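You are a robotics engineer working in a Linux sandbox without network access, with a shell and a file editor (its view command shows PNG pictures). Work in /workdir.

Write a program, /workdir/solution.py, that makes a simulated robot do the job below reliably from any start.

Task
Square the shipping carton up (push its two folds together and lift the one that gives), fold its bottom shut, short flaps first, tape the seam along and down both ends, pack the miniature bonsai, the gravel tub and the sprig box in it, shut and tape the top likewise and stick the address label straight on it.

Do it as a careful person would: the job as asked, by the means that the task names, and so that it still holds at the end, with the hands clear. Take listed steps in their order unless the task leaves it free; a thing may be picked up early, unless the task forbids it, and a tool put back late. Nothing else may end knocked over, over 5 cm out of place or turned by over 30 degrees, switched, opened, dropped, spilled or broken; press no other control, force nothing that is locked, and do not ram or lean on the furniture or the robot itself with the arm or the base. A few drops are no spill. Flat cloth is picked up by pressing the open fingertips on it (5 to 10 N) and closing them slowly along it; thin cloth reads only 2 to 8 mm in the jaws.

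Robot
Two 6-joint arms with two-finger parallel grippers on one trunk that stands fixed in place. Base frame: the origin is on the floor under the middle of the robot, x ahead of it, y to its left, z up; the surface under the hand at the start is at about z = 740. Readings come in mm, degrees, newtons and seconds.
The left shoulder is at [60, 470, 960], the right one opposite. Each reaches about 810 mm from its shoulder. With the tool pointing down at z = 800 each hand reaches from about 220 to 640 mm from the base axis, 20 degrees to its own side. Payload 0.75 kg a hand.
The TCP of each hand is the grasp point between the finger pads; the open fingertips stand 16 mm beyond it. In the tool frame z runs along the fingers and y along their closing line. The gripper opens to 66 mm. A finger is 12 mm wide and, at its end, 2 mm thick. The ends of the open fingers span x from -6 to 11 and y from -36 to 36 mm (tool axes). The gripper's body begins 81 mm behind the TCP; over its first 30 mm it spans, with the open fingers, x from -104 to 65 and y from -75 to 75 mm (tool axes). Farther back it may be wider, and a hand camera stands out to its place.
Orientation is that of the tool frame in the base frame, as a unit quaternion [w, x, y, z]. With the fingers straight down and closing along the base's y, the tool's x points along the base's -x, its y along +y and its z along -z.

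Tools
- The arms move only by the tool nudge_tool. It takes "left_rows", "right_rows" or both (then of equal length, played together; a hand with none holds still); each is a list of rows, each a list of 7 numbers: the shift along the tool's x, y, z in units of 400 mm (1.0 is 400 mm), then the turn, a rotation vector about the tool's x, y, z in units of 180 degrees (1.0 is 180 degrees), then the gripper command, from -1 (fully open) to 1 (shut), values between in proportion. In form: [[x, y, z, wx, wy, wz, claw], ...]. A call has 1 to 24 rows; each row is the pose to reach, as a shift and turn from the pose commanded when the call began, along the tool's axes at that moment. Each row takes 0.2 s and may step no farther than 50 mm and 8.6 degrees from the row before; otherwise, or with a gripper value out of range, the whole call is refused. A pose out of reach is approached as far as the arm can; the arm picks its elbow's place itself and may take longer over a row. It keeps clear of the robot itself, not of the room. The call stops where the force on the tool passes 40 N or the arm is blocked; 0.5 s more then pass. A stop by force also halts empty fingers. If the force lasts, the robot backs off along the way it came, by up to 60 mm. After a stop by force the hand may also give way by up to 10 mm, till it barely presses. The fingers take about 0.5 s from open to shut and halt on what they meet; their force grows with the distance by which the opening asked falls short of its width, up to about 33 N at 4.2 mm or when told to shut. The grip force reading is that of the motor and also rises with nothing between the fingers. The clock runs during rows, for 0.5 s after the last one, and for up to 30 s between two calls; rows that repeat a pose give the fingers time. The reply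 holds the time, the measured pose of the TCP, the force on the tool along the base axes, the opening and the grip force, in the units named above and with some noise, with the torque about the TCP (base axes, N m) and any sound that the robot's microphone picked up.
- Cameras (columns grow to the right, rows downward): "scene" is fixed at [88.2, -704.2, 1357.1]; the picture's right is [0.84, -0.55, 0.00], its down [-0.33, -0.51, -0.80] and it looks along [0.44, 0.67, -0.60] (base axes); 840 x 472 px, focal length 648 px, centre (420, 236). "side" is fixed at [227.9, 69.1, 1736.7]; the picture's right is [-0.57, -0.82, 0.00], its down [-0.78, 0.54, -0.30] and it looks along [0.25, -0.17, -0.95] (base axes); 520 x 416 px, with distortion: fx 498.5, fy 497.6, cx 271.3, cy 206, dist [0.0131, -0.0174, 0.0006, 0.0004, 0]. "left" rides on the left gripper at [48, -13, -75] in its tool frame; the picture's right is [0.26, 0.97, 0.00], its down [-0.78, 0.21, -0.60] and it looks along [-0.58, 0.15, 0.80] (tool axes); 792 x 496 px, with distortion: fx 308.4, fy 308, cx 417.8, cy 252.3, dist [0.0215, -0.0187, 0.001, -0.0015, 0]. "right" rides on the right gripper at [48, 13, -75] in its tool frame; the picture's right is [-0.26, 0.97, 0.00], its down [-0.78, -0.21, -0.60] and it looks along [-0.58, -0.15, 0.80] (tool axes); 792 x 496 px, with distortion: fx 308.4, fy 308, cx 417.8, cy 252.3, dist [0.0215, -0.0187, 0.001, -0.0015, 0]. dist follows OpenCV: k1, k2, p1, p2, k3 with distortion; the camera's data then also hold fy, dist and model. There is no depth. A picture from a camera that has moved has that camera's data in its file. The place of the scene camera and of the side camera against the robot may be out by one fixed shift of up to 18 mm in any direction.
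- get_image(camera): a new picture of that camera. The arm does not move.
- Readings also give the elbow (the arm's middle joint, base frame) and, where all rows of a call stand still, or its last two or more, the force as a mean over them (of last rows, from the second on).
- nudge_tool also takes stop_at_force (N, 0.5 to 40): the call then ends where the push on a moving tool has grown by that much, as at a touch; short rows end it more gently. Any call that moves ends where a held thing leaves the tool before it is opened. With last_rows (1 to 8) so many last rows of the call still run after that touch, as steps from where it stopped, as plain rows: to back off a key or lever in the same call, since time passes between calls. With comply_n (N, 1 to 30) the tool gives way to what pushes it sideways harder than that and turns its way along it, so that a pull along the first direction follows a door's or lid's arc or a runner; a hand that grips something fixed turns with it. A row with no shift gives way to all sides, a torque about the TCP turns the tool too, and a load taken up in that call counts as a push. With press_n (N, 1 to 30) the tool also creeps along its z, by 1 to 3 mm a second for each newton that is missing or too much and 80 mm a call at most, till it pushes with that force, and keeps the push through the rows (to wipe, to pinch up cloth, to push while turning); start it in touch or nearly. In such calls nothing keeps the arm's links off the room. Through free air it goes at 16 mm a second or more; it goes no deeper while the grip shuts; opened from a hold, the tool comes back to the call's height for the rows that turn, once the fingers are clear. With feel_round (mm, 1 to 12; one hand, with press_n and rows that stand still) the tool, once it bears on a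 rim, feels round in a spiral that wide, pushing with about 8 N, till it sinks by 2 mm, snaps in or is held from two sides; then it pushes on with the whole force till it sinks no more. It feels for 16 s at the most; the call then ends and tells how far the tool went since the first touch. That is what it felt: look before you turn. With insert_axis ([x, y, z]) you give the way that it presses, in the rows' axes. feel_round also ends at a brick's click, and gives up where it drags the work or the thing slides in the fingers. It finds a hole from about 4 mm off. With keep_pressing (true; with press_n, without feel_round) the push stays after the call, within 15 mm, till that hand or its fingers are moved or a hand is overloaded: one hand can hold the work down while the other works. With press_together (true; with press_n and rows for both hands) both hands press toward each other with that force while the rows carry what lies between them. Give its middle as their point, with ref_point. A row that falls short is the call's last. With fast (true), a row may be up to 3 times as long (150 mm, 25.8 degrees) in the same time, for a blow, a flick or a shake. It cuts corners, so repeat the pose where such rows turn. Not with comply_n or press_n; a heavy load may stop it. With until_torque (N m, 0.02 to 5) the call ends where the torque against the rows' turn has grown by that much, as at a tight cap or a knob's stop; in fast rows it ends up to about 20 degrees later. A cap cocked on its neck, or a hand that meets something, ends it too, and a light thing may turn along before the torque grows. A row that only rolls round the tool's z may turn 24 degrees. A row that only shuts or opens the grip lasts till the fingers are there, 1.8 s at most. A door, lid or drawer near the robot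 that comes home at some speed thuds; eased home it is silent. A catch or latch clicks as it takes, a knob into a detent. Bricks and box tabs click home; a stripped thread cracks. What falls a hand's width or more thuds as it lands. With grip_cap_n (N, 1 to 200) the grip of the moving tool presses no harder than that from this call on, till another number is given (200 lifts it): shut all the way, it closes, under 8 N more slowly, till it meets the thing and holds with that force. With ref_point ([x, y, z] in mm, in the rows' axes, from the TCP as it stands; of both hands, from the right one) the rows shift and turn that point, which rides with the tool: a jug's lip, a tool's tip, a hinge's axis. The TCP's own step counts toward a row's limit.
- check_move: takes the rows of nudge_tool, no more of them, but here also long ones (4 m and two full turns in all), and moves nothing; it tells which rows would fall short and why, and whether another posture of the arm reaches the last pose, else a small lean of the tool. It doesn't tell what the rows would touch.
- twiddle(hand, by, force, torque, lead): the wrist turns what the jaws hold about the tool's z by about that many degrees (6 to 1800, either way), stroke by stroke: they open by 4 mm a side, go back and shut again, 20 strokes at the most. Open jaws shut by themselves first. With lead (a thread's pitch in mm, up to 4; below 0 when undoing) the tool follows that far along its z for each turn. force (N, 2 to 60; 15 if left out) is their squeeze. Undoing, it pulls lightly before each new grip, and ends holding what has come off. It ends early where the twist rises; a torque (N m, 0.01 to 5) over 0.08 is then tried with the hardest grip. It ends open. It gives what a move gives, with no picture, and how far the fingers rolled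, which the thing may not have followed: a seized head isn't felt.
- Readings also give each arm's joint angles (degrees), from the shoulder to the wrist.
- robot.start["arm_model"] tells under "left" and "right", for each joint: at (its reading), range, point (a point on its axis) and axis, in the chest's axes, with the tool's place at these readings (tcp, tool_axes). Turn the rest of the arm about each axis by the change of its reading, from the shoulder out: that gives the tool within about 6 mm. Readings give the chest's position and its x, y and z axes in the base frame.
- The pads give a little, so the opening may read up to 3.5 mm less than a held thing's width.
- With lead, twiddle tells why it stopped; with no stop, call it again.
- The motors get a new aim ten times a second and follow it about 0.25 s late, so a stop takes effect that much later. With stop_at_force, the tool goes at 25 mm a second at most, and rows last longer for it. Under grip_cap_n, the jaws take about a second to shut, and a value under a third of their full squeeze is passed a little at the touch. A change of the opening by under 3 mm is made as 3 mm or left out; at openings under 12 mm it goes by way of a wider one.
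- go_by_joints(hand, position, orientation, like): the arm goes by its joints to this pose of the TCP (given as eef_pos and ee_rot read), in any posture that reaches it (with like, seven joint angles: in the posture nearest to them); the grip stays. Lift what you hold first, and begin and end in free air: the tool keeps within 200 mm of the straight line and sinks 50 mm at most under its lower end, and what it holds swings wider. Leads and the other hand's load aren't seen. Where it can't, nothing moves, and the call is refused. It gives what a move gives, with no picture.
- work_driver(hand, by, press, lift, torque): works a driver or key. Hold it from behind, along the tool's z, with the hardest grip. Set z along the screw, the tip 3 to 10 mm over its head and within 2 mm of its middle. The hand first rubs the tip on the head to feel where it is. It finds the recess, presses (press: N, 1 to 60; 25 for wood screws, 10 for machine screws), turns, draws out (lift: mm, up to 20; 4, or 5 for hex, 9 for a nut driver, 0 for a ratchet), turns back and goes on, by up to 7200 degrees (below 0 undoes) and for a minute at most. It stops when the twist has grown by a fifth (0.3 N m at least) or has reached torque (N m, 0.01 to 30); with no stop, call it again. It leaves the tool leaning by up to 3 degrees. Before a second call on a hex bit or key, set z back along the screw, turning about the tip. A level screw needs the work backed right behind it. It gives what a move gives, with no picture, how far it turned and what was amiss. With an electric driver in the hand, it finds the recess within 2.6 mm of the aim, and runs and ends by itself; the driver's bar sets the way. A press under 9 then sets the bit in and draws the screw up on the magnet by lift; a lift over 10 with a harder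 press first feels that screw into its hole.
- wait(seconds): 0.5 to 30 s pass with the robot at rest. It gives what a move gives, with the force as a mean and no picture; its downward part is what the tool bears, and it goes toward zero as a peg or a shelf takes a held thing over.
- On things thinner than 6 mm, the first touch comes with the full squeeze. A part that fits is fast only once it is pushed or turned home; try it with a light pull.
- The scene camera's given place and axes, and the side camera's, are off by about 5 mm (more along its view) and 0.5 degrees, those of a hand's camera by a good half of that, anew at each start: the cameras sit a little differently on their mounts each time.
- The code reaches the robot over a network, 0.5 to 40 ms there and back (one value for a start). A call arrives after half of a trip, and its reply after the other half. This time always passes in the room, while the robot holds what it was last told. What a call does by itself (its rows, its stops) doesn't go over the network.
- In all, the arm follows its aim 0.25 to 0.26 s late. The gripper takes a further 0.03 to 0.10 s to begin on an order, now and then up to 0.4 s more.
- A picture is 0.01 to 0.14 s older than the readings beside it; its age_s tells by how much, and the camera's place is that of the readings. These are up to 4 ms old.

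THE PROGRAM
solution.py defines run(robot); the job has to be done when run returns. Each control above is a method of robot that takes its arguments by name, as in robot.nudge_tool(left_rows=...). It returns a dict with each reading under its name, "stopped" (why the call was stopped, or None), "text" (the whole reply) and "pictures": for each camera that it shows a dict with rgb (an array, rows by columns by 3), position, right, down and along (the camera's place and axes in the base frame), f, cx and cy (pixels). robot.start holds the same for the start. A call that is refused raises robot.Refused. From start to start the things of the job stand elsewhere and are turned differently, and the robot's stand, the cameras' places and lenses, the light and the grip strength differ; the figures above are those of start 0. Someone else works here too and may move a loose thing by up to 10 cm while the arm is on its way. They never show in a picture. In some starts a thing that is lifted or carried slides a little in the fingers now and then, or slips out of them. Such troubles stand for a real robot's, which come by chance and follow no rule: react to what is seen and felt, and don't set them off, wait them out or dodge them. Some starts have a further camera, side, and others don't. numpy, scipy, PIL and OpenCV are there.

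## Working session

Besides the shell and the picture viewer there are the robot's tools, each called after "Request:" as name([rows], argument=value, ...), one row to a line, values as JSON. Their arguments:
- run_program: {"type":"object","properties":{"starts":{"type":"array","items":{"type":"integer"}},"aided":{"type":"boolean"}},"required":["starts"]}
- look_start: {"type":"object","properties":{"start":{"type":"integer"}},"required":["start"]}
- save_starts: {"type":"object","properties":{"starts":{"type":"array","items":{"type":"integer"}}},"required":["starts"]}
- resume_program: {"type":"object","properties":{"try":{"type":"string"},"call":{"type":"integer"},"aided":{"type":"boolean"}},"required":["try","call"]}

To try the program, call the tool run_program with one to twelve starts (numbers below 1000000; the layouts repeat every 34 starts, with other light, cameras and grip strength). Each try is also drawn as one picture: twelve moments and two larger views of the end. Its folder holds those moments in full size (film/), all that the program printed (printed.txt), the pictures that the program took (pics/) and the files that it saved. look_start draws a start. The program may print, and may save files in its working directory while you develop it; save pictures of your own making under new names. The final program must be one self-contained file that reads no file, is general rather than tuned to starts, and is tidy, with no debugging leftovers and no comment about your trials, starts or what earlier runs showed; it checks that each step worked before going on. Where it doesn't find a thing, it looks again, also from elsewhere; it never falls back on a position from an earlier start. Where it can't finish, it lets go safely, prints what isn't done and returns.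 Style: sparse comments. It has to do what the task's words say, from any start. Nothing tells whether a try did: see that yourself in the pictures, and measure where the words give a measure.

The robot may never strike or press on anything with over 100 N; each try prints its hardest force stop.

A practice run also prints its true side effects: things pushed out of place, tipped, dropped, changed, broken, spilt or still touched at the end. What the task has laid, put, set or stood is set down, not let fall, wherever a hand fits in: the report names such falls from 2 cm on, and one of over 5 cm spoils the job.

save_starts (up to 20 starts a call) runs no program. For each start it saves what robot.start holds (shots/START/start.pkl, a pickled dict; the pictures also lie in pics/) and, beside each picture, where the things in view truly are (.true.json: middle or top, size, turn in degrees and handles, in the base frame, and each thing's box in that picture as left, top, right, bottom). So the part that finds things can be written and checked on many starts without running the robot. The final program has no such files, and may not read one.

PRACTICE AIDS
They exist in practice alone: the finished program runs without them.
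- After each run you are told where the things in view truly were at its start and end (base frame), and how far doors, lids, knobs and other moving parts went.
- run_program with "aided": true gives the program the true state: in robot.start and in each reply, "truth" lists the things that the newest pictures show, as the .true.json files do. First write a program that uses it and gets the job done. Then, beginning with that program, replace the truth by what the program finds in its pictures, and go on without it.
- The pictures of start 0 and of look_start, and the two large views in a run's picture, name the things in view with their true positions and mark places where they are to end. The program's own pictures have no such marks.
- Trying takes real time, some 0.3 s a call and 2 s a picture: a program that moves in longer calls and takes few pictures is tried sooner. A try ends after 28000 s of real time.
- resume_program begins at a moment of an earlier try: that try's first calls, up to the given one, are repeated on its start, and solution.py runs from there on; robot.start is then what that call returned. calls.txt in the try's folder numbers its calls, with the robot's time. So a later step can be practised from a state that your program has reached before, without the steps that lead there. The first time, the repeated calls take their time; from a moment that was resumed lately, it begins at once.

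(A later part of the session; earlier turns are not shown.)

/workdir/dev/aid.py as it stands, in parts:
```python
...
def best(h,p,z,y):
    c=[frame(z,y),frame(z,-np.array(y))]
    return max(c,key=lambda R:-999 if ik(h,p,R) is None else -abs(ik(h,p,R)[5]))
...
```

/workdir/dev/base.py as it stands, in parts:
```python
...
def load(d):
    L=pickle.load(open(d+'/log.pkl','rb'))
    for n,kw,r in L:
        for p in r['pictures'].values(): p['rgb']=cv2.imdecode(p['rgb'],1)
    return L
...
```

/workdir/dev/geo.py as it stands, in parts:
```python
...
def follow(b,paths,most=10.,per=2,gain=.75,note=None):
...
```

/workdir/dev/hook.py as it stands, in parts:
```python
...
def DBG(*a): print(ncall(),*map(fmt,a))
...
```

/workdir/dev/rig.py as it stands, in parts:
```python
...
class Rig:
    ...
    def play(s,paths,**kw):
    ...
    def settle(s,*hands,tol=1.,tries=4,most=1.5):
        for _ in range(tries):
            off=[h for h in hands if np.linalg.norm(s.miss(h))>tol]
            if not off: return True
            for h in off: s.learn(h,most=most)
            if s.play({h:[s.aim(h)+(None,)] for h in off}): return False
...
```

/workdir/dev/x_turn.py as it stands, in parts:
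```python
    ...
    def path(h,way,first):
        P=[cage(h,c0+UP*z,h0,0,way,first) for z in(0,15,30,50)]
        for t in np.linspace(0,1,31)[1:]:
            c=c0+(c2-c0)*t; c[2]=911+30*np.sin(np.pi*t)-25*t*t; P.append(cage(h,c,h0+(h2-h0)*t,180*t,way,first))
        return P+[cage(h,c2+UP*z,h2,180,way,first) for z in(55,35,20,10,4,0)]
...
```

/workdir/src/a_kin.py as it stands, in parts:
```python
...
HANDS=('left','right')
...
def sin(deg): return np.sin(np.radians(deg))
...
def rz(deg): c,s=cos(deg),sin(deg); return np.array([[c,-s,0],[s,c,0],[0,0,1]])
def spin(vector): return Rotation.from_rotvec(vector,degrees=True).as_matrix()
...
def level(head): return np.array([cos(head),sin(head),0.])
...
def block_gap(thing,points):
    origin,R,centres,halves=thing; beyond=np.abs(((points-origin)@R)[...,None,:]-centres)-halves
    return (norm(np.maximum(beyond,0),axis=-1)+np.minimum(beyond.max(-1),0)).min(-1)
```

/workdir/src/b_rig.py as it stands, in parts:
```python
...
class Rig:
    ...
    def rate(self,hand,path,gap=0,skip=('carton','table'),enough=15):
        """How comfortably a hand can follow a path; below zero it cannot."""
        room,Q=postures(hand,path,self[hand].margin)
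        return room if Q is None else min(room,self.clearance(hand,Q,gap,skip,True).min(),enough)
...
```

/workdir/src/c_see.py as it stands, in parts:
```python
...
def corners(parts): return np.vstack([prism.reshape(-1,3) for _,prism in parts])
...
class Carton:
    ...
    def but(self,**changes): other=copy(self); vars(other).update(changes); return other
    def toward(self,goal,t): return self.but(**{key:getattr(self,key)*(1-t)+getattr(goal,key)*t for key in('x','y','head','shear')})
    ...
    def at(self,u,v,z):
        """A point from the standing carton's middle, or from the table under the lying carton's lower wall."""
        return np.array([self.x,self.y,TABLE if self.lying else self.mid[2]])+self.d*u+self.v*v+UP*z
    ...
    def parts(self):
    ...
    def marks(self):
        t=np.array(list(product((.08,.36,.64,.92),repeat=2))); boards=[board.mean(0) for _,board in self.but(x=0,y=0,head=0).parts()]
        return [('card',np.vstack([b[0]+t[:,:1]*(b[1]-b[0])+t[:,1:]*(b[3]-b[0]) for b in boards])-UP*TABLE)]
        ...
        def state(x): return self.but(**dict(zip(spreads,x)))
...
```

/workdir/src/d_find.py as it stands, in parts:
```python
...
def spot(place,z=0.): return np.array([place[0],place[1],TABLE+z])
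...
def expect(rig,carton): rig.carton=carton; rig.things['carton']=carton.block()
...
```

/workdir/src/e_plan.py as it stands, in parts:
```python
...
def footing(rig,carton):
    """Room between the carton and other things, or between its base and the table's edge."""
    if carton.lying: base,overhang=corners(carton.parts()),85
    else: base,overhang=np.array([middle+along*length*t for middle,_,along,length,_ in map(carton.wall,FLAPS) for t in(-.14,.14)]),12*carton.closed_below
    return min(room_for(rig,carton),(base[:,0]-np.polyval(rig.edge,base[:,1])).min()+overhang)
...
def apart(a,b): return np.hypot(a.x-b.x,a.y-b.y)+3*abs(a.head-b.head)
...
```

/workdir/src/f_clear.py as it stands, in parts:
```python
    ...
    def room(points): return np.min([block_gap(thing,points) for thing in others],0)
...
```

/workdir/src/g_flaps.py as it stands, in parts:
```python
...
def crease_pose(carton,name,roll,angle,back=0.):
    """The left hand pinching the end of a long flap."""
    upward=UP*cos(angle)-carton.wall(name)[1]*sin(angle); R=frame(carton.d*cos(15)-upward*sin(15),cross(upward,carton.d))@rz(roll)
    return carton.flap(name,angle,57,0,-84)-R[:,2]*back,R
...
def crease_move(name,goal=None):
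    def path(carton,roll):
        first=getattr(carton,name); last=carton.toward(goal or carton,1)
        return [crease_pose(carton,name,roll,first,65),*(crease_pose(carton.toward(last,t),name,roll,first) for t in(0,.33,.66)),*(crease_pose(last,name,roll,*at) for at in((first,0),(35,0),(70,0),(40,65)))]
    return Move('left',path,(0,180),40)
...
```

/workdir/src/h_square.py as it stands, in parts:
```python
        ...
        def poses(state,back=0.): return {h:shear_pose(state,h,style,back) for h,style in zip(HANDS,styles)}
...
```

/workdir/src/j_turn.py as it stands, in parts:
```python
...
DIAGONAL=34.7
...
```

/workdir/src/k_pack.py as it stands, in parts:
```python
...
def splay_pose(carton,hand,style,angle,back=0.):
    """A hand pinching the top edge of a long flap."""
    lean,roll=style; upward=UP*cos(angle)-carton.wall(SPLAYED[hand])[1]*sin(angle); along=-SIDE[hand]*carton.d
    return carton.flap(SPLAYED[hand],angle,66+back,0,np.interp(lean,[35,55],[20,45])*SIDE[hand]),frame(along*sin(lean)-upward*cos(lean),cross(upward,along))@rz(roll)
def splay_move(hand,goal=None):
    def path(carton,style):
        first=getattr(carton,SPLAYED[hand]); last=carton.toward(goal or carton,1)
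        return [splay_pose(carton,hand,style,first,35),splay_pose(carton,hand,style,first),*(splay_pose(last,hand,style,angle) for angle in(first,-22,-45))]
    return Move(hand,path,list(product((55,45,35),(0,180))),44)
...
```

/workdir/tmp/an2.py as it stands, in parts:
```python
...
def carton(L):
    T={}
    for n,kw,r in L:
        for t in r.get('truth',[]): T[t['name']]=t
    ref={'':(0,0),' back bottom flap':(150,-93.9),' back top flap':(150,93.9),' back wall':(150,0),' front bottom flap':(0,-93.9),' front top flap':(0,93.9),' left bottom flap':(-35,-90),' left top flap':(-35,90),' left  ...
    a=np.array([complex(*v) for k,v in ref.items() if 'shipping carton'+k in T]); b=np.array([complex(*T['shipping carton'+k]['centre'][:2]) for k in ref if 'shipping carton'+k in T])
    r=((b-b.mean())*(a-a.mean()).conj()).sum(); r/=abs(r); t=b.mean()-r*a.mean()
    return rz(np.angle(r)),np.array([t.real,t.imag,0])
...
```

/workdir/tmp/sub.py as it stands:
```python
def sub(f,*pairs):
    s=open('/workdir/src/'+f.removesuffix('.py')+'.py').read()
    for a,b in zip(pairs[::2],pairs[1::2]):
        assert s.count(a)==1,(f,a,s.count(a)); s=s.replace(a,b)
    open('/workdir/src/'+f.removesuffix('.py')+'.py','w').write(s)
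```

```bash
cd /workdir/tmp && python3 - <<'E'
from sub import sub
sub('e_plan','def go(rig,hand,path,gap,first=True):','''def slide(rig,goal,poses,step):
    """Slides the held carton to a goal, on a way bowed toward the robot if something stands close. poses gives the hands' poses for a state of the carton."""
    def way(bow,n):
        states={t:rig.carton.toward(goal,t) for t in np.linspace(0,1,n)[1:]}
        return [state.but(x=state.x-bow*sin(180*t)) for t,state in states.items()]
    def paths(states): return {hand:[poses(state)[hand] for state in states] for hand in poses(goal)}
    def rating(bow):
        states=way(bow,9)[:-1]
        return min(20,*(footing(rig,state) for state in states),*(20+3*min(rig.rate(hand,path),0) for hand,path in paths(states).items()))-bow/10
    bow=max(range(0,61,15),key=rating); DBG('slide',rig.carton,goal,bow,[rating(b) for b in range(0,61,15)])
    states=way(bow,int((apart(rig.carton,goal)+bow)/step)+2); rig.play(paths(states)); expect(rig,states[-1])
def go(rig,hand,path,gap,first=True):''')
sub('g_flaps','''    if goal:
        rig.play({'left':[crease_pose(carton.toward(goal,t),name,roll,angle) for t in np.linspace(0,1,int(apart(carton,goal)/18)+2)[1:]]})
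        expect(rig,carton.toward(goal,1)); rig.settle('left')
''','''    if goal: slide(rig,goal,lambda state:{'left':crease_pose(state,name,roll,angle)},18); rig.settle('left')
''')
sub('k_pack','''    follow([poses(carton.toward(goal,t)) for t in np.linspace(0,1,int(apart(carton,goal)/12)+2)[1:]])
''','''    slide(rig,goal,poses,12)
''')
E
cd /workdir; grep -n "def slide\|slide(" src/*.py | cut -c1-120; sed -n '/^class Stroke/,/^def tape_last_end/p' src/i_tape.py
```

```text
src/e_plan.py:47:def slide(rig,goal,poses,step):
src/g_flaps.py:64:    if goal: slide(rig,goal,lambda state:{'left':crease_pose(state,name,roll,angle)},18); rig.settle('
src/i_tape.py:56:def slide_move(name,place,way):
src/k_pack.py:39:    slide(rig,goal,poses,12)
class Stroke:
    """Leads the gun's roller through keys: u, z, the gun's swing, and the push along u and z."""
    def __init__(self,rig,key): self.rig,self.key=rig,key; self.trim=self.torque=self.seen_under=np.zeros(3); rig.heard=''
    @property
    def rips(self): return self.rig.heard.count('rip')
    @property
    def flex(self): return spin((self.torque-self.seen_under)*GUN_FLEX)
    @property
    def roller(self):
        carton=self.rig.carton; p,R=self.rig['right'].pose; centre,axes=gun_at((p,self.flex.T@R),self.rig.gun)
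        return (centre+axes@ROLLER-carton.mid)@rz(carton.head)
    def look(self):
        see_grip(self.rig); self.seen_under=self.torque; DBG(self.key,'rol',self.roller,'grip',self.rig.gun,'trim',self.trim,'rips',self.rips,'snap'*('snap' in self.rig.heard))
    def through(self,*keys,step=7.):
        rig=self.rig; carton,right=rig.carton,rig['right']; keys=np.array([self.key,*keys],float); self.key=keys[-1]; steps=np.abs(np.diff(keys,axis=0))
        rows=np.r_[0,np.cumsum(np.max([norm(steps[:,:2],axis=1)/step,steps[:,2]/4,norm(steps[:,3:],axis=1)/4.1],0)+1e-6)]; marks=np.linspace(0,rows[-1],int(rows[-1])+2)[1:]
        for u,z,swing,along,upward in zip(*(np.interp(marks,rows,column) for column in keys.T)):
            p,R=gun_pose(carton,rig.gun,u,z,swing); force=carton.d*along+UP*upward; self.torque=cross(carton.at(u,0,z)-p,force)/1000; free=[along==0,True,upward==0]
            right.exert(force+UP*3,self.torque); rig.play({'right':[(p+rz(carton.head)@(self.trim*free),self.flex@R)]})
            self.trim=np.clip(self.trim+.4*([u,0,z]-self.roller),-8,8)*free
            if norm(right.miss)>26: raise Trouble('the tape gun is stuck')
    def land(self,way,target,outward,normal):
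        """The strip must go on right behind an edge, so the roller is set down there with care. Tells whether it did."""
        before=self.rips; swing=way[-1][2]; outward,normal=np.array(outward),np.array(normal)
        for inward in(0,6):
            point=target-outward*inward; self.through(*way,(*(point+normal*9),swing,0,0)); self.look(); self.through((*(point+normal*3),swing,0,0))
            for out,push in((0,2),(0,4),(0,6),(0,8),(3,8),(6,8),(9,8)):
                self.through((*(point+outward*out),swing,*-normal*push)); self.look()
                if (self.roller[::2]-point)@normal<-13: break
                if self.rips>before: return True
        return False
def steady(rig,down,along):
    left=rig['left']; left.exert(rig.carton.d*along-UP*down); rig.play({'left':[left.aim]})
def tape_first_end(rig,stroke):
    """The roller also feels whether the carton has given way."""
    steady(rig,12,3); stroke.look(); stroke.through((ON_END,12,141,0,0),(ON_END,12,141,-8,0)); stroke.look(); stroke.through((ON_END,44,131,-8,0),step=5); stroke.look()
    slid=ON_END-stroke.roller[0]; stroke.through((128,54,129,0,0)); steady(rig,9,0)
    if slid>7: x,y,_=rig.carton.at(3-slid,0,0); expect(rig,rig.carton.but(x=x,y=y))
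    return stroke.rips>=2
def tape_seam(rig,stroke):
    """Half way along, the left hand makes room and only steadies the carton."""
    before=stroke.rips; carton,left=rig.carton,rig['left']
    if not stroke.land([(133,ON_TOP+10,124,0,0)],(99,ON_TOP),(1,0),(0,1)): return False
    stroke.through((88,ON_TOP,121,0,-8),step=4); stroke.look(); stroke.through((-10,ON_TOP,91,0,-8),step=5)
    if stroke.rips<before+5: return False
    left.exert(); rig.shift('left',UP*14,step=8); rig.move('left',*press_pose(carton,*ASIDE,15),40,20); rig.move('left',*press_pose(carton,*ASIDE,2)); rig.settle('left')
    left.exert(-UP*10); rig.move('left',*press_pose(carton,*ASIDE))
    for u,swing in((-70,67),(-91,58),(-100,55)): stroke.look(); stroke.through((u,ON_TOP,swing,0,-8),step=5)
    stroke.through((-103,ON_TOP+3,38,0,0)); return stroke.rips>=before+11
def tape_last_end(rig,stroke):
```

```bash
cd /workdir && cat > tmp/w2.py <<'E'
import sys; sys.path.insert(0,'/workdir/tmp'); from v import *
import glob,os,v
seen=set()
def D(*a): print('   ',a[3],np.round(a[4]),end='')
for d in sorted(glob.glob('/workdir/runs/13[0-57]_*')+glob.glob('/workdir/runs/12*_*'),reverse=True):
    run=os.path.basename(d); lay=int(run.split('start')[1])%34
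    try: S=pickle.load(open(d+'/state.pkl','rb'))
    except Exception: continue
    if lay in seen or not all(k in S for k in(5,6,8,9,10,13,14)): continue
    seen.add(lay)
    r,n=state(run,8),state(run,9); carton,goal=r.carton,n.carton
    first,start=carton.head-DIAGONAL,carton.at(0,0,-11); last,end=goal.head+DIAGONAL,goal.at(0,0,11)
    pts=np.vstack([carton.marks()[0][1]@rz(carton.head).T+spot((carton.x,carton.y)),corners(carton.parts())]); local=(pts-start)@rz(first); room=[]
    for t in np.linspace(0,1,16):
        head=first+(last-first)*t; P=local@(spin(-level(head)*180*t)@rz(head)).T+spot(start+(end-start)*t,171+30*sin(180*t)-25*t*t)
        room.append(min(block_gap(th,P).min() for k,th in r.things.items() if k!='carton'))
    print(lay,run,'turn room %.0f at %d'%(min(room),np.argmin(room)),end=' ')
    slide.__globals__['DBG']=D
    r,n=state(run,9),state(run,10); r.play=lambda p:None; c=r.carton; g=c.toward(n.carton,1); styles=[splay_move(h,g).best(r,c)[1] for h in HANDS]
    t=time.time(); slide(r,g,lambda s:{h:splay_pose(s,h,st,0) for h,st in zip(HANDS,styles)},12)
    r,n=state(run,13),state(run,14); r.play=lambda p:None; c=r.carton.but(left=86,right=85,back=35); expect(r,c); g=c.toward(n.carton,1); roll=crease_move('front',g).best(r,c)[1]
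    slide(r,g,lambda s:{'left':crease_pose(s,'front',roll,c.front)},18); print(' %.1fs'%(time.time()-t))
    slide.__globals__['DBG']=lambda *a:None
E
python3 tmp/w2.py | sort -n
```

```text
0 134_start238 turn room 95 at 15     0 [ 20.  18.  17.   1. -15.]    0 [ 20.  18.  15.  -2. -18.] 0.3s
1 134_start239 turn room 25 at 15     60 [1. 6. 6. 7. 9.]    0 [20. 18. 17. 16. 14.] 0.3s
2 134_start240 turn room 33 at 15     0 [ 20.  18.  16.   0. -16.]    0 [ 20.  18.  14.  -2. -19.] 0.3s
3 134_start241 turn room 67 at 15     0 [ 20.  18.  13.  -2. -17.]    0 [ 20.  18.  14.  -3. -19.] 0.3s
4 134_start242 turn room 124 at 14     0 [ 14.   5. -10. -26. -43.]    0 [ 15.   3. -13. -29. -46.] 0.3s
5 134_start243 turn room 49 at 15     0 [ 20.  17.   4. -11. -26.]    0 [ 19.  11.  -4. -19. -35.] 0.3s
6 134_start244 turn room 48 at 15     15 [15. 18. 17. 16. 14.]    0 [20. 18. 17. 16. 14.] 0.3s
7 135_start245 turn room 74 at 15     0 [ 20.  18.   7.  -8. -24.]    0 [ 20.  18.   4. -13. -29.] 0.3s
8 135_start246 turn room 41 at 15     0 [  7.  -9. -25. -42. -58.]    0 [  6.  -9. -25. -42. -58.] 0.3s
9 135_start247 turn room 29 at 15     30 [ -1.   9.  11.  -4. -19.]    0 [ 19.  18.  13.  -3. -19.] 0.3s
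10 135_start248 turn room 96 at 14     0 [ 16.   3. -14. -30. -47.]    0 [ 14.  -3. -19. -36. -52.] 0.3s
11 135_start249 turn room 82 at 0     0 [ 16.   7.  -8. -24. -41.]    0 [ 11.   2. -13. -29. -45.] 0.3s
12 135_start250 turn room 62 at 15     0 [ 20.  18.  17.   5. -12.]    0 [ 20.  18.  15.  -1. -18.] 0.3s
13 135_start251 turn room 116 at 0     0 [ 20.  18.  16.   0. -16.]    0 [ 20.  18.  16.  -0. -17.] 0.3s
14 135_start252 turn room 61 at 15     0 [ 20.  18.  15.  -1. -18.]    0 [ 20.  18.   9.  -7. -24.] 0.3s
15 135_start253 turn room 125 at 14     0 [ 13.   0. -16. -33. -49.]    0 [  8.  -4. -21. -37. -54.] 0.3s
16 135_start254 turn room 39 at 15     0 [ 17.   2. -14. -31. -47.]    0 [ 13.  -4. -20. -37. -53.] 0.3s
17 135_start255 turn room 84 at 15     0 [ 20.  18.   6. -10. -25.]    0 [ 20.  17.   2. -14. -31.] 0.3s
18 135_start256 turn room 74 at 14     0 [ 20.  18.   7.  -8. -24.]    0 [ 20.  18.   6. -10. -27.] 0.3s
19 127_start223 turn room 67 at 15     0 [ 20.  18.  17.   3. -14.]    0 [ 20.  18.  17.   0. -16.] 0.3s
20 132_start224 turn room 66 at 15     0 [ 20.  18.  11.  -4. -21.]    0 [ 20.  18.  10.  -7. -23.] 0.3s
21 132_start225 turn room 79 at 15     0 [ 20.  18.   8.  -7. -22.]    0 [ 20.  18.   8.  -7. -23.] 0.3s
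22 132_start226 turn room 26 at 15     0 [20. 18. 17. 16. 14.]    0 [20. 18. 17. 16. 14.] 0.3s
23 132_start227 turn room 65 at 15     0 [ 20.  18.  17.   7. -10.]    0 [ 20.  18.  17.   4. -12.] 0.3s
24 132_start228 turn room 45 at 15     0 [ 18.   8.  -7. -23. -40.]    0 [  8.  -0. -16. -32. -48.] 0.3s
25 132_start229 turn room 99 at 0     0 [ 20.  18.   7.  -9. -24.]    0 [ 20.  18.   4. -12. -29.] 0.3s
26 137_start264 turn room 36 at 15     15 [ 9. 18. 17. 15. -2.]    0 [20. 18. 17. 13. -4.] 0.3s
27 137_start265 turn room 18 at 15     60 [-14.  -6.   1.   3.   7.]    60 [-1.  3.  7. 11. 14.] 0.3s
28 137_start266 turn room 67 at 14     0 [ 20.  18.   7.  -9. -24.]    0 [ 20.  18.   5. -11. -28.] 0.3s
29 134_start233 turn room 74 at 15     0 [ 20.  18.   8.  -7. -23.]    0 [ 20.  18.   5. -11. -28.] 0.3s
30 132_start234 turn room 32 at 15     0 [ 20.  18.   9.  -6. -22.]    0 [ 20.  18.   9.  -6. -23.] 0.3s
31 134_start235 turn room 108 at 14     0 [ 17.   4. -13. -29. -46.]    0 [ 15.   1. -16. -32. -49.] 0.3s
32 134_start236 turn room 38 at 15     0 [20. 18. 17. 16. 12.]    0 [20. 18. 17. 16.  5.] 0.3s
33 134_start237 turn room 32 at 15     0 [ 20.  18.   9.  -6. -22.]    0 [ 20.  18.   9.  -6. -23.] 0.3s
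```

```bash
cd /workdir && ./bd
```

```text
(no output)
```

Request:
run_program(starts=[299,333,273,281,298,278], aided=true)

```text
start 299: the program ran to its end; ended at 1450 s after 1176 calls; force stops 0; side effects: none; picture: runs/138_start299/film.png
truly, at the start (base frame, mm): shipping carton middle [405.0, -197.0, 742.0], turned -90.0 degrees; miniature bonsai middle [561.0, -33.0, 783.0], turned 139.0 degrees; shipping carton inside top [356.0, -197.0, 818.0], turned -90.0 degrees; gravel tub middle [317.0, 118.0, 771.0], turned -7.0 degrees; sprig box middle [378.0, -8.0, 757.0], turned 18.0 degrees; address label middle [496.0, 88.0, 815.0], turned -81.0 degrees; label feeder middle [522.0, 91.0, 777.0], turned -81.0 degrees; shipping carton front bottom flap middle [311.0, -197.0, 742.0], turned to 0.0 degrees (shut 90.0, open 0.0); shipping carton back bottom flap middle [312.0, -347.0, 751.0], turned to 0.0 degrees (shut 90.0, open 0.0); shipping carton left bottom flap middle [315.0, -162.0, 748.0], turned to 0.0 degrees (shut 90.0, open 0.0); shipping carton left wall middle [405.0, -162.0, 748.0], turned to 2.0 degrees (shut 90.0, open 0.0); shipping carton back wall middle [406.0, -347.0, 751.0], turned to 178.0 degrees (shut 90.0, open 0.0); shipping carton right bottom flap middle [316.0, -382.0, 744.0], turned to -0.0 degrees (shut 90.0, open 0.0); shipping carton right wall middle [406.0, -382.0, 744.0], turned to 2.0 degrees (shut 90.0, open 0.0); shipping carton left top flap middle [495.0, -161.0, 748.0], turned to 0.0 degrees (shut 90.0, open 0.0); shipping carton front top flap middle [499.0, -196.0, 742.0], turned to 0.0 degrees (shut 90.0, open 0.0)
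truly, at the end (base frame, mm): miniature bonsai middle [381.0, -179.0, 786.0], turned -30.0 degrees; shipping carton inside top [374.0, -169.0, 748.0], turned -50.0 degrees; gravel tub middle [426.0, -232.0, 778.0], turned 180.0 degrees; sprig box middle [332.0, -123.0, 765.0], turned -50.0 degrees; address label middle [360.0, -186.0, 855.0], turned -139.0 degrees; shipping carton right top flap middle [422.0, -226.0, 849.0], turned to 90.0 degrees (shut 90.0, open 0.0); shipping carton back top flap middle [345.0, -195.0, 853.0], turned to 90.3 degrees (shut 90.0, open 0.0); shipping carton back wall middle [316.0, -220.0, 797.0], turned to 90.5 degrees (shut 90.0, open 0.0); shipping carton right wall middle [446.0, -255.0, 797.0], turned to 89.5 degrees (shut 90.0, open 0.0); shipping carton front top flap middle [403.0, -145.0, 853.0], turned to 90.2 degrees (shut 90.0, open 0.0); shipping carton left top flap middle [327.0, -114.0, 849.0], turned to 90.0 degrees (shut 90.0, open 0.0); red tape gun middle [476.0, -624.0, 769.0], turned 32.0 degrees; shipping carton back bottom flap middle [345.0, -195.0, 742.0], turned to 90.0 degrees (shut 90.0, open 0.0); shipping carton front bottom flap middle [403.0, -145.0, 742.0], turned to 90.0 degrees (shut 90.0, open 0.0); shipping carton left wall middle [302.0, -85.0, 797.0], turned to 89.5 degrees (shut 90.0, open 0.0); shipping carton left bottom flap middle [327.0, -114.0, 745.0], turned to 89.7 degrees (shut 90.0, open 0.0)
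truly, parts that move: shipping carton front bottom flap turns from 90 (shut) to 0 (open) degrees: 0 at the start, -3.4 to 90.3 on the way, 90 at the end; shipping carton back bottom flap turns from 90 (shut) to 0 (open) degrees: 0 at the start, -4.9 to 90.3 on the way, 90 at the end; shipping carton left bottom flap turns from 90 (shut) to 0 (open) degrees: 0 at the start, -0.2 to 141.8 on the way, 89.7 at the end; shipping carton left wall turns from 90 (shut) to 0 (open) degrees: 2 at the start, 2 to 133.9 on the way, 89.5 at the end; shipping carton back wall turns from 90 (shut) to 0 (open) degrees: 178 at the start, 46.1 to 178 on the way, 90.5 at the end; shipping carton right bottom flap turns from 90 (shut) to 0 (open) degrees: -0 at the start, -0.1 to 141 on the way, 89.7 at the end; shipping carton right wall turns from 90 (shut) to 0 (open) degrees: 2 at the start, 2 to 133.9 on the way, 89.5 at the end; shipping carton left top flap turns from 90 (shut) to 0 (open) degrees: 0 at the start, -0.5 to 141.4 on the way, 90 at the end

start 333: the program ran to its end; ended at 1302 s after 1104 calls; force stops 0; side effects: none; picture: runs/138_start333/film.png
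truly, at the start (base frame, mm): shipping carton middle [405.0, -197.0, 742.0], turned -90.0 degrees; miniature bonsai middle [561.0, -34.0, 783.0], turned 139.0 degrees; shipping carton inside top [356.0, -197.0, 818.0], turned -90.0 degrees; gravel tub middle [317.0, 118.0, 771.0], turned -7.0 degrees; sprig box middle [378.0, -8.0, 757.0], turned 18.0 degrees; address label middle [496.0, 87.0, 815.0], turned -81.0 degrees; shipping carton back bottom flap middle [312.0, -347.0, 751.0], turned to 0.0 degrees (shut 90.0, open 0.0); shipping carton back wall middle [406.0, -347.0, 751.0], turned to 178.0 degrees (shut 90.0, open 0.0); shipping carton front bottom flap middle [311.0, -197.0, 742.0], turned to 0.0 degrees (shut 90.0, open 0.0); shipping carton right bottom flap middle [316.0, -382.0, 744.0], turned to -0.0 degrees (shut 90.0, open 0.0); label feeder middle [522.0, 91.0, 777.0], turned -81.0 degrees; shipping carton right wall middle [406.0, -382.0, 744.0], turned to 2.0 degrees (shut 90.0, open 0.0); shipping carton left bottom flap middle [315.0, -162.0, 748.0], turned to 0.0 degrees (shut 90.0, open 0.0); shipping carton left wall middle [405.0, -162.0, 748.0], turned to 2.0 degrees (shut 90.0, open 0.0); shipping carton back top flap middle [499.0, -346.0, 751.0], turned to 0.0 degrees (shut 90.0, open 0.0); shipping carton right top flap middle [496.0, -382.0, 744.0], turned to -0.0 degrees (shut 90.0, open 0.0)
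truly, at the end (base frame, mm): miniature bonsai middle [388.0, -186.0, 788.0], turned -23.0 degrees; shipping carton inside top [375.0, -174.0, 748.0], turned -51.0 degrees; gravel tub middle [426.0, -232.0, 778.0], turned 176.0 degrees; sprig box middle [335.0, -127.0, 765.0], turned -52.0 degrees; address label middle [358.0, -186.0, 855.0], turned -141.0 degrees; shipping carton right top flap middle [422.0, -232.0, 849.0], turned to 90.0 degrees (shut 90.0, open 0.0); shipping carton back top flap middle [345.0, -200.0, 853.0], turned to 90.3 degrees (shut 90.0, open 0.0); shipping carton back wall middle [316.0, -224.0, 797.0], turned to 90.5 degrees (shut 90.0, open 0.0); shipping carton right wall middle [446.0, -261.0, 797.0], turned to 89.5 degrees (shut 90.0, open 0.0); shipping carton front top flap middle [404.0, -149.0, 853.0], turned to 90.2 degrees (shut 90.0, open 0.0); shipping carton left top flap middle [328.0, -117.0, 849.0], turned to 90.0 degrees (shut 90.0, open 0.0); red tape gun middle [476.0, -623.0, 769.0], turned 32.0 degrees; shipping carton back bottom flap middle [345.0, -200.0, 742.0], turned to 90.0 degrees (shut 90.0, open 0.0); shipping carton front bottom flap middle [404.0, -149.0, 742.0], turned to 90.0 degrees (shut 90.0, open 0.0); shipping carton left wall middle [304.0, -88.0, 797.0], turned to 89.5 degrees (shut 90.0, open 0.0); shipping carton left bottom flap middle [328.0, -117.0, 745.0], turned to 89.7 degrees (shut 90.0, open 0.0)
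truly, parts that move: shipping carton back bottom flap turns from 90 (shut) to 0 (open) degrees: 0 at the start, -3.7 to 90.3 on the way, 90 at the end; shipping carton back wall turns from 90 (shut) to 0 (open) degrees: 178 at the start, 45.7 to 178 on the way, 90.5 at the end; shipping carton front bottom flap turns from 90 (shut) to 0 (open) degrees: 0 at the start, -3.6 to 90.3 on the way, 90 at the end; shipping carton right bottom flap turns from 90 (shut) to 0 (open) degrees: -0 at the start, -3.2 to 141 on the way, 89.7 at the end; shipping carton right wall turns from 90 (shut) to 0 (open) degrees: 2 at the start, 2 to 134.3 on the way, 89.5 at the end; shipping carton left bottom flap turns from 90 (shut) to 0 (open) degrees: 0 at the start, 0 to 140.9 on the way, 89.7 at the end; shipping carton left wall turns from 90 (shut) to 0 (open) degrees: 2 at the start, 2 to 134.3 on the way, 89.5 at the end; shipping carton back top flap turns from 90 (shut) to 0 (open) degrees: 0 at the start, -44.2 to 90.3 on the way, 90.3 at the end

start 273: the program ran to its end; ended at 1279 s after 1076 calls; force stops 0; side effects: none; picture: runs/138_start273/film.png
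truly, at the start (base frame, mm): shipping carton middle [423.0, -92.0, 742.0], turned -95.0 degrees; miniature bonsai middle [360.0, 124.0, 783.0], turned -84.0 degrees; shipping carton inside top [374.0, -88.0, 818.0], turned -95.0 degrees; gravel tub middle [374.0, 203.0, 771.0], turned 100.0 degrees; sprig box middle [256.0, 223.0, 757.0], turned -92.0 degrees; address label middle [505.0, 170.0, 815.0], turned -90.0 degrees; shipping carton front bottom flap middle [330.0, -84.0, 742.0], turned to 0.0 degrees (shut 90.0, open 0.0); shipping carton left bottom flap middle [337.0, -49.0, 748.0], turned to 0.0 degrees (shut 90.0, open 0.0); shipping carton back bottom flap middle [316.0, -233.0, 751.0], turned to 0.0 degrees (shut 90.0, open 0.0); shipping carton left wall middle [426.0, -57.0, 748.0], turned to 2.0 degrees (shut 90.0, open 0.0); shipping carton back wall middle [410.0, -241.0, 751.0], turned to 178.0 degrees (shut 90.0, open 0.0); shipping carton right bottom flap middle [317.0, -268.0, 744.0], turned to -0.0 degrees (shut 90.0, open 0.0); shipping carton right wall middle [407.0, -277.0, 744.0], turned to 2.0 degrees (shut 90.0, open 0.0); shipping carton left top flap middle [516.0, -65.0, 748.0], turned to 0.0 degrees (shut 90.0, open 0.0); shipping carton front top flap middle [516.0, -100.0, 742.0], turned to 0.0 degrees (shut 90.0, open 0.0); label feeder middle [531.0, 170.0, 777.0], turned -90.0 degrees
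truly, at the end (base frame, mm): shipping carton middle [433.0, -123.0, 797.0], turned -49.0 degrees; miniature bonsai middle [384.0, -184.0, 788.0], turned 98.0 degrees; gravel tub middle [424.0, -232.0, 778.0], turned -96.0 degrees; sprig box middle [335.0, -131.0, 765.0], turned -50.0 degrees; address label middle [360.0, -184.0, 855.0], turned -138.0 degrees; shipping carton right top flap middle [423.0, -230.0, 849.0], turned to 89.9 degrees (shut 90.0, open 0.0); shipping carton back top flap middle [346.0, -200.0, 853.0], turned to 90.3 degrees (shut 90.0, open 0.0); red tape gun middle [417.0, -505.0, 769.0], turned 10.0 degrees; shipping carton back wall middle [317.0, -225.0, 797.0], turned to 90.6 degrees (shut 90.0, open 0.0); shipping carton right wall middle [448.0, -259.0, 797.0], turned to 89.4 degrees (shut 90.0, open 0.0); shipping carton front top flap middle [404.0, -148.0, 853.0], turned to 90.2 degrees (shut 90.0, open 0.0); shipping carton left top flap middle [327.0, -118.0, 849.0], turned to 90.0 degrees (shut 90.0, open 0.0); shipping carton back bottom flap middle [346.0, -200.0, 742.0], turned to 90.0 degrees (shut 90.0, open 0.0); shipping carton front bottom flap middle [404.0, -148.0, 742.0], turned to 90.0 degrees (shut 90.0, open 0.0); shipping carton left wall middle [302.0, -89.0, 797.0], turned to 89.4 degrees (shut 90.0, open 0.0); label feeder middle [531.0, 170.0, 777.0], turned -90.0 degrees
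truly, parts that move: shipping carton front bottom flap turns from 90 (shut) to 0 (open) degrees: 0 at the start, -1.6 to 90.3 on the way, 90 at the end; shipping carton left bottom flap turns from 90 (shut) to 0 (open) degrees: 0 at the start, 0 to 140.9 on the way, 89.7 at the end; shipping carton back bottom flap turns from 90 (shut) to 0 (open) degrees: 0 at the start, -6.2 to 90.3 on the way, 90 at the end; shipping carton left wall turns from 90 (shut) to 0 (open) degrees: 2 at the start, 2 to 135 on the way, 89.4 at the end; shipping carton back wall turns from 90 (shut) to 0 (open) degrees: 178 at the start, 45 to 178 on the way, 90.6 at the end; shipping carton right bottom flap turns from 90 (shut) to 0 (open) degrees: -0 at the start, -0 to 122.7 on the way, 89.7 at the end; shipping carton right wall turns from 90 (shut) to 0 (open) degrees: 2 at the start, 2 to 135 on the way, 89.4 at the end; shipping carton left top flap turns from 90 (shut) to 0 (open) degrees: 0 at the start, 0 to 141 on the way, 90 at the end

start 281: the program ran to its end; ended at 1277 s after 1078 calls; force stops 0; side effects: none; picture: runs/138_start281/film.png
truly, at the start (base frame, mm): shipping carton middle [361.0, -143.0, 742.0], turned -88.0 degrees; miniature bonsai middle [442.0, 59.0, 783.0], turned 154.0 degrees; shipping carton inside top [311.0, -145.0, 818.0], turned -88.0 degrees; gravel tub middle [336.0, 252.0, 771.0], turned -30.0 degrees; sprig box middle [339.0, 126.0, 757.0], turned -158.0 degrees; address label middle [506.0, 202.0, 815.0], turned -100.0 degrees; shipping carton left wall middle [360.0, -108.0, 748.0], turned to 2.0 degrees (shut 90.0, open 0.0); shipping carton left bottom flap middle [270.0, -112.0, 748.0], turned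 to 0.0 degrees (shut 90.0, open 0.0); shipping carton front bottom flap middle [267.0, -147.0, 742.0], turned to 0.0 degrees (shut 90.0, open 0.0); shipping carton left top flap middle [450.0, -105.0, 748.0], turned to 0.0 degrees (shut 90.0, open 0.0); shipping carton front top flap middle [455.0, -140.0, 742.0], turned to 0.0 degrees (shut 90.0, open 0.0); shipping carton back wall middle [367.0, -293.0, 751.0], turned to 178.0 degrees (shut 90.0, open 0.0); shipping carton back bottom flap middle [273.0, -297.0, 751.0], turned to 0.0 degrees (shut 90.0, open 0.0); label feeder middle [531.0, 197.0, 777.0], turned -100.0 degrees; shipping carton back top flap middle [460.0, -290.0, 751.0], turned to 0.0 degrees (shut 90.0, open 0.0); shipping carton right wall middle [368.0, -329.0, 744.0], turned to 2.0 degrees (shut 90.0, open 0.0)
truly, at the end (base frame, mm): miniature bonsai middle [394.0, -180.0, 788.0], turned -24.0 degrees; gravel tub middle [435.0, -228.0, 778.0], turned 143.0 degrees; sprig box middle [341.0, -125.0, 765.0], turned 129.0 degrees; address label middle [372.0, -183.0, 855.0], turned -138.0 degrees; shipping carton right top flap middle [433.0, -225.0, 849.0], turned to 89.9 degrees (shut 90.0, open 0.0); shipping carton back top flap middle [356.0, -196.0, 853.0], turned to 90.2 degrees (shut 90.0, open 0.0); shipping carton back wall middle [328.0, -222.0, 797.0], turned to 90.6 degrees (shut 90.0, open 0.0); shipping carton right wall middle [459.0, -254.0, 797.0], turned to 89.4 degrees (shut 90.0, open 0.0); shipping carton front top flap middle [413.0, -144.0, 853.0], turned to 90.2 degrees (shut 90.0, open 0.0); red tape gun middle [516.0, -499.0, 769.0], turned 8.0 degrees; shipping carton left top flap middle [335.0, -115.0, 849.0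], turned to 89.9 degrees (shut 90.0, open 0.0); shipping carton back bottom flap middle [356.0, -196.0, 742.0], turned to 90.0 degrees (shut 90.0, open 0.0); label feeder middle [531.0, 197.0, 777.0], turned -100.0 degrees; shipping carton left wall middle [310.0, -87.0, 797.0], turned to 89.4 degrees (shut 90.0, open 0.0); shipping carton front bottom flap middle [413.0, -144.0, 742.0], turned to 90.0 degrees (shut 90.0, open 0.0); shipping carton left bottom flap middle [335.0, -115.0, 745.0], turned to 89.7 degrees (shut 90.0, open 0.0)
truly, parts that move: shipping carton left wall turns from 90 (shut) to 0 (open) degrees: 2 at the start, 2 to 133.3 on the way, 89.4 at the end; shipping carton left bottom flap turns from 90 (shut) to 0 (open) degrees: 0 at the start, 0 to 140.9 on the way, 89.7 at the end; shipping carton front bottom flap turns from 90 (shut) to 0 (open) degrees: 0 at the start, -3.8 to 90.3 on the way, 90 at the end; shipping carton left top flap turns from 90 (shut) to 0 (open) degrees: 0 at the start, 0 to 140.9 on the way, 89.9 at the end; shipping carton front top flap turns from 90 (shut) to 0 (open) degrees: 0 at the start, -44.6 to 90.3 on the way, 90.2 at the end; shipping carton back wall turns from 90 (shut) to 0 (open) degrees: 178 at the start, 46.7 to 178 on the way, 90.6 at the end; shipping carton back bottom flap turns from 90 (shut) to 0 (open) degrees: 0 at the start, -6.1 to 90.3 on the way, 90 at the end; shipping carton back top flap turns from 90 (shut) to 0 (open) degrees: 0 at the start, -44.5 to 90.3 on the way, 90.2 at the end

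start 298: the program ran to its end; ended at 1317 s after 1108 calls; force stops 0; side effects: none; picture: runs/138_start298/film.png
truly, at the start (base frame, mm): miniature bonsai middle [299.0, -10.0, 783.0], turned 30.0 degrees; shipping carton inside top [486.0, -216.0, 818.0], turned -94.0 degrees; gravel tub middle [360.0, 81.0, 771.0], turned 124.0 degrees; sprig box middle [495.0, -29.0, 757.0], turned -11.0 degrees; address label middle [547.0, 102.0, 815.0], turned -93.0 degrees; shipping carton front bottom flap middle [442.0, -213.0, 742.0], turned to 0.0 degrees (shut 90.0, open 0.0); shipping carton left bottom flap middle [448.0, -179.0, 748.0], turned to 0.0 degrees (shut 90.0, open 0.0); shipping carton back bottom flap middle [433.0, -363.0, 751.0], turned to 0.0 degrees (shut 90.0, open 0.0); shipping carton right bottom flap middle [434.0, -398.0, 744.0], turned to -0.0 degrees (shut 90.0, open 0.0); shipping carton left wall middle [538.0, -184.0, 748.0], turned to 2.0 degrees (shut 90.0, open 0.0); shipping carton back wall middle [526.0, -369.0, 751.0], turned to 178.0 degrees (shut 90.0, open 0.0); label feeder middle [573.0, 101.0, 777.0], turned -93.0 degrees; shipping carton right wall middle [524.0, -404.0, 744.0], turned to 2.0 degrees (shut 90.0, open 0.0); shipping carton left top flap middle [628.0, -190.0, 748.0], turned to 0.0 degrees (shut 90.0, open 0.0); shipping carton front top flap middle [630.0, -226.0, 742.0], turned to 0.0 degrees (shut 90.0, open 0.0); shipping carton back top flap middle [620.0, -375.0, 751.0], turned to 0.0 degrees (shut 90.0, open 0.0)
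truly, at the end (base frame, mm): miniature bonsai middle [397.0, -179.0, 788.0], turned 113.0 degrees; shipping carton inside top [388.0, -170.0, 748.0], turned -50.0 degrees; gravel tub middle [441.0, -226.0, 778.0], turned -84.0 degrees; sprig box middle [345.0, -127.0, 765.0], turned -51.0 degrees; address label middle [368.0, -180.0, 855.0], turned -140.0 degrees; shipping carton right top flap middle [436.0, -227.0, 849.0], turned to 90.0 degrees (shut 90.0, open 0.0); shipping carton back top flap middle [359.0, -196.0, 853.0], turned to 90.3 degrees (shut 90.0, open 0.0); shipping carton back wall middle [330.0, -221.0, 797.0], turned to 90.6 degrees (shut 90.0, open 0.0); shipping carton right wall middle [461.0, -256.0, 797.0], turned to 89.4 degrees (shut 90.0, open 0.0); shipping carton front top flap middle [417.0, -145.0, 853.0], turned to 90.2 degrees (shut 90.0, open 0.0); shipping carton left top flap middle [341.0, -114.0, 849.0], turned to 90.0 degrees (shut 90.0, open 0.0); shipping carton back bottom flap middle [359.0, -196.0, 742.0], turned to 90.0 degrees (shut 90.0, open 0.0); red tape gun middle [528.0, -583.0, 769.0], turned 12.0 degrees; shipping carton front bottom flap middle [417.0, -145.0, 742.0], turned to 90.0 degrees (shut 90.0, open 0.0); shipping carton left wall middle [315.0, -85.0, 797.0], turned to 89.4 degrees (shut 90.0, open 0.0); shipping carton left bottom flap middle [341.0, -114.0, 745.0], turned to 89.7 degrees (shut 90.0, open 0.0)
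truly, parts that move: shipping carton front bottom flap turns from 90 (shut) to 0 (open) degrees: 0 at the start, -2.7 to 90.3 on the way, 90 at the end; shipping carton left bottom flap turns from 90 (shut) to 0 (open) degrees: 0 at the start, 0 to 141.5 on the way, 89.7 at the end; shipping carton back bottom flap turns from 90 (shut) to 0 (open) degrees: 0 at the start, -4.5 to 90.3 on the way, 90 at the end; shipping carton right bottom flap turns from 90 (shut) to 0 (open) degrees: -0 at the start, -3.3 to 141.1 on the way, 89.7 at the end; shipping carton left wall turns from 90 (shut) to 0 (open) degrees: 2 at the start, 2 to 134.7 on the way, 89.4 at the end; shipping carton back wall turns from 90 (shut) to 0 (open) degrees: 178 at the start, 45.3 to 178 on the way, 90.6 at the end; shipping carton right wall turns from 90 (shut) to 0 (open) degrees: 2 at the start, 2 to 134.7 on the way, 89.4 at the end; shipping carton left top flap turns from 90 (shut) to 0 (open) degrees: 0 at the start, 0 to 141.1 on the way, 90 at the end

start 278: the program ran to its end; ended at 1426 s after 1172 calls; force stops 0; side effects: none; picture: runs/138_start278/film.png
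truly, at the start (base frame, mm): shipping carton middle [355.0, -157.0, 742.0], turned -102.0 degrees; miniature bonsai middle [377.0, 239.0, 783.0], turned -178.0 degrees; shipping carton inside top [307.0, -147.0, 818.0], turned -102.0 degrees; gravel tub middle [410.0, 136.0, 771.0], turned -123.0 degrees; sprig box middle [400.0, 28.0, 757.0], turned 110.0 degrees; address label middle [513.0, 216.0, 815.0], turned -109.0 degrees; label feeder middle [537.0, 208.0, 777.0], turned -109.0 degrees; shipping carton left wall middle [362.0, -123.0, 748.0], turned to 2.0 degrees (shut 90.0, open 0.0); shipping carton left bottom flap middle [274.0, -105.0, 748.0], turned to 0.0 degrees (shut 90.0, open 0.0); shipping carton front bottom flap middle [263.0, -138.0, 742.0], turned to 0.0 degrees (shut 90.0, open 0.0); shipping carton left top flap middle [451.0, -141.0, 748.0], turned to 0.0 degrees (shut 90.0, open 0.0); shipping carton front top flap middle [447.0, -177.0, 742.0], turned to 0.0 degrees (shut 90.0, open 0.0); shipping carton back wall middle [325.0, -304.0, 751.0], turned to 178.0 degrees (shut 90.0, open 0.0); shipping carton back bottom flap middle [233.0, -285.0, 751.0], turned to 0.0 degrees (shut 90.0, open 0.0); shipping carton back top flap middle [416.0, -323.0, 751.0], turned to 0.0 degrees (shut 90.0, open 0.0); shipping carton right wall middle [317.0, -339.0, 744.0], turned to 2.0 degrees (shut 90.0, open 0.0)
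truly, at the end (base frame, mm): miniature bonsai middle [390.0, -178.0, 788.0], turned -12.0 degrees; shipping carton inside top [380.0, -169.0, 748.0], turned -49.0 degrees; gravel tub middle [435.0, -227.0, 778.0], turned -3.0 degrees; sprig box middle [339.0, -125.0, 765.0], turned 128.0 degrees; address label middle [365.0, -180.0, 855.0], turned -138.0 degrees; shipping carton right top flap middle [429.0, -225.0, 849.0], turned to 89.9 degrees (shut 90.0, open 0.0); shipping carton back top flap middle [352.0, -196.0, 853.0], turned to 90.3 degrees (shut 90.0, open 0.0); shipping carton back wall middle [323.0, -221.0, 797.0], turned to 90.5 degrees (shut 90.0, open 0.0); shipping carton right wall middle [454.0, -254.0, 797.0], turned to 89.5 degrees (shut 90.0, open 0.0); red tape gun middle [472.0, -508.0, 769.0], turned 19.0 degrees; shipping carton front top flap middle [409.0, -144.0, 853.0], turned to 90.2 degrees (shut 90.0, open 0.0); shipping carton left top flap middle [332.0, -114.0, 849.0], turned to 89.9 degrees (shut 90.0, open 0.0); shipping carton back bottom flap middle [352.0, -196.0, 742.0], turned to 90.0 degrees (shut 90.0, open 0.0); label feeder middle [537.0, 208.0, 777.0], turned -109.0 degrees; shipping carton left wall middle [307.0, -86.0, 797.0], turned to 89.5 degrees (shut 90.0, open 0.0); shipping carton front bottom flap middle [409.0, -144.0, 742.0], turned to 90.0 degrees (shut 90.0, open 0.0)
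truly, parts that move: shipping carton left wall turns from 90 (shut) to 0 (open) degrees: 2 at the start, 2 to 132.4 on the way, 89.5 at the end; shipping carton left bottom flap turns from 90 (shut) to 0 (open) degrees: 0 at the start, 0 to 141.2 on the way, 89.7 at the end; shipping carton front bottom flap turns from 90 (shut) to 0 (open) degrees: 0 at the start, -2.8 to 90.3 on the way, 90 at the end; shipping carton left top flap turns from 90 (shut) to 0 (open) degrees: 0 at the start, -4.9 to 141.3 on the way, 89.9 at the end; shipping carton front top flap turns from 90 (shut) to 0 (open) degrees: 0 at the start, -45.3 to 90.3 on the way, 90.2 at the end; shipping carton back wall turns from 90 (shut) to 0 (open) degrees: 178 at the start, 47.6 to 178 on the way, 90.5 at the end; shipping carton back bottom flap turns from 90 (shut) to 0 (open) degrees: 0 at the start, -5 to 90.3 on the way, 90 at the end; shipping carton back top flap turns from 90 (shut) to 0 (open) degrees: 0 at the start, -44.5 to 90.3 on the way, 90.3 at the end
```

```bash
cd /workdir; cp -r src bak/src_138; cat > tmp/fd.py <<'E'
import pickle,glob,sys
import numpy as np
for d in sorted(glob.glob(f'/workdir/runs/{sys.argv[1]}*')):
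    L=pickle.load(open(d+'/log.pkl','rb')); last=None; o=[]
    for k,(n,kw,r) in enumerate(L):
        for t in r.get('truth',[]):
            if 'feeder' in t['name']:
                p=np.array([*t['centre'][:2],t['yaw']])
                if last is None or np.abs(p-last).max()>2.5: o.append((k,p.round().astype(int).tolist())); last=p
    print(d[14:],o)
E
python3 tmp/fd.py 138; ./out 138 'Trouble|slide <|floor left' 150
```

```text
138_start273 [(0, [531, 170, -90])]
138_start278 [(0, [537, 208, -109])]
138_start281 [(0, [531, 197, -100])]
138_start298 [(0, [573, 101, -93])]
138_start299 [(0, [522, 91, -81])]
138_start333 [(0, [522, 91, -81])]
# runs/138_start273
179 floor left=-0.5 right=-3.8 l:1.7,-1.9,6.6 r:0.3,-0.3,3.2
356 slide <363,17,-86.4 s90.0 87,85,0,41> <380,-175,-50.0 s90.7 87,85,0,41> 0 20,18.5,17,15.5,14
618 slide <402,-24,-97.1 s91.6B 0,0,0,0> <345,25,-95.0 s91.6B 0,0,0,0> 60 5.8,11.3,12.9,13.4,14
805 slide <344,27,-94.0 s90.8B 86,85,-24,40> <380,-175,-50.0 s91.1B 86,85,-24,40> 0 20,18.5,17,15.5,14
# runs/138_start278
Trouble in the step "make room for the carton": stopped in row 4 (left hand): the held thing left the tool; the commanded pose is now the measured one
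174 floor left=0.1 right=-2.9 l:1.4,-1.8,7.2 r:1.3,-1,4.2
347 slide <386,17,-86.5 s89.2 87,85,0,39> <380,-175,-50.0 s88.5 87,85,0,39> 0 20,18.5,17,15.5,14
Trouble in the step "tape the bottom": the carton has slid out of reach
429 slide <371,-174,-54.0 s87.3 90,90,52,50> <380,-175,-50.0 s87.4 90,90,52,50> 0 20,18.5,17,15.5,14
694 slide <383,3,-96.1 s92.9B 0,0,0,0> <345,55,-100.0 s92.9B 0,0,0,0> 15 14.2,17.4,17,15.5,14
896 slide <346,60,-100.8 s92.0B 86,85,-20,40> <380,-175,-50.0 s91.9B 86,85,-20,40> 0 20,18.5,17,15.5,14
# runs/138_start281
126 floor left=-0.4 right=-3.2 l:1.5,-2.5,6.7 r:0.5,-0.3,3.9
334 slide <373,9,-84.8 s84.2 87,85,0,39> <380,-175,-50.0 s87.0 87,85,0,39> 0 20,18.5,10.9,-5.6,-22
605 slide <383,11,-97.5 s91.6B 0,0,0,0> <345,55,-100.0 s91.6B 0,0,0,0> 30 1.3,8.9,9.5,-5.9,-21
800 slide <345,65,-98.2 s90.3B 91,85,-22,41> <380,-175,-50.0 s91.6B 91,85,-22,41> 0 20,18.5,9.3,-6.1,-22
# runs/138_start298
154 floor left=-2.3 right=-2.3 l:-1.3,-2.3,4.7 r:0.7,-1.1,4.7
333 slide <388,15,-85.6 s91.4 87,85,0,41> <380,-175,-50.0 s89.8 87,85,0,41> 0 20,18.5,17,6.8,-9.7
637 slide <401,-65,-97.5 s92.3B 0,0,0,0> <360,40,-95.0 s92.3B 0,0,0,0> 45 0.4,8.1,10.7,13.9,0.2
825 slide <364,41,-95.4 s91.7B 86,85,-19.9,41> <380,-175,-50.0 s91.0B 86,85,-19.9,41> 0 20,18.5,17,7.2,-9.3
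# runs/138_start299
150 floor left=-0.8 right=-1.6 l:0.4,-1.6,6.3 r:-0.5,-1.8,5.4
366 slide <360,-14,-80.0 s89.6 87,85,0,41> <380,-175,-50.0 s89.3 87,85,0,41> 0 18.7,18.5,17,15.5,14
633 slide <385,-98,-96.2 s90.7B 0,0,0,0> <345,70,-100.0 s90.7B 0,0,0,0> 60 -14.2,-7.5,-4.4,-0.8,3.1
829 slide <344,71,-100.1 s91.3B 86,85,-20,40> <380,-175,-50.0 s90.0B 86,85,-20,40> 60 -2.8,0.4,4.2,8.2,12.3
Trouble in the step "put the tape gun back again": stopped in row 12 (right hand): the held thing left the tool; the commanded pose is now the measure
# runs/138_start333
164 floor left=-0.4 right=-1.4 l:2.4,-2,6.7 r:0.6,-1.5,5.7
359 slide <358,-12,-81.2 s89.7 87,85,0,41> <380,-175,-50.0 s89.2 87,85,0,41> 15 16.7,18.5,17,15.5,14
622 slide <384,-97,-95.7 s93.1B 0,0,0,0> <345,70,-100.0 s93.1B 0,0,0,0> 60 -14.2,-9.1,-3.5,-0.8,2.7
822 slide <345,73,-99.3 s92.9B 91,85,-20,41> <380,-175,-50.0 s91.4B 91,85,-20,41> 60 0.3,2.3,5.5,9.1,13
```

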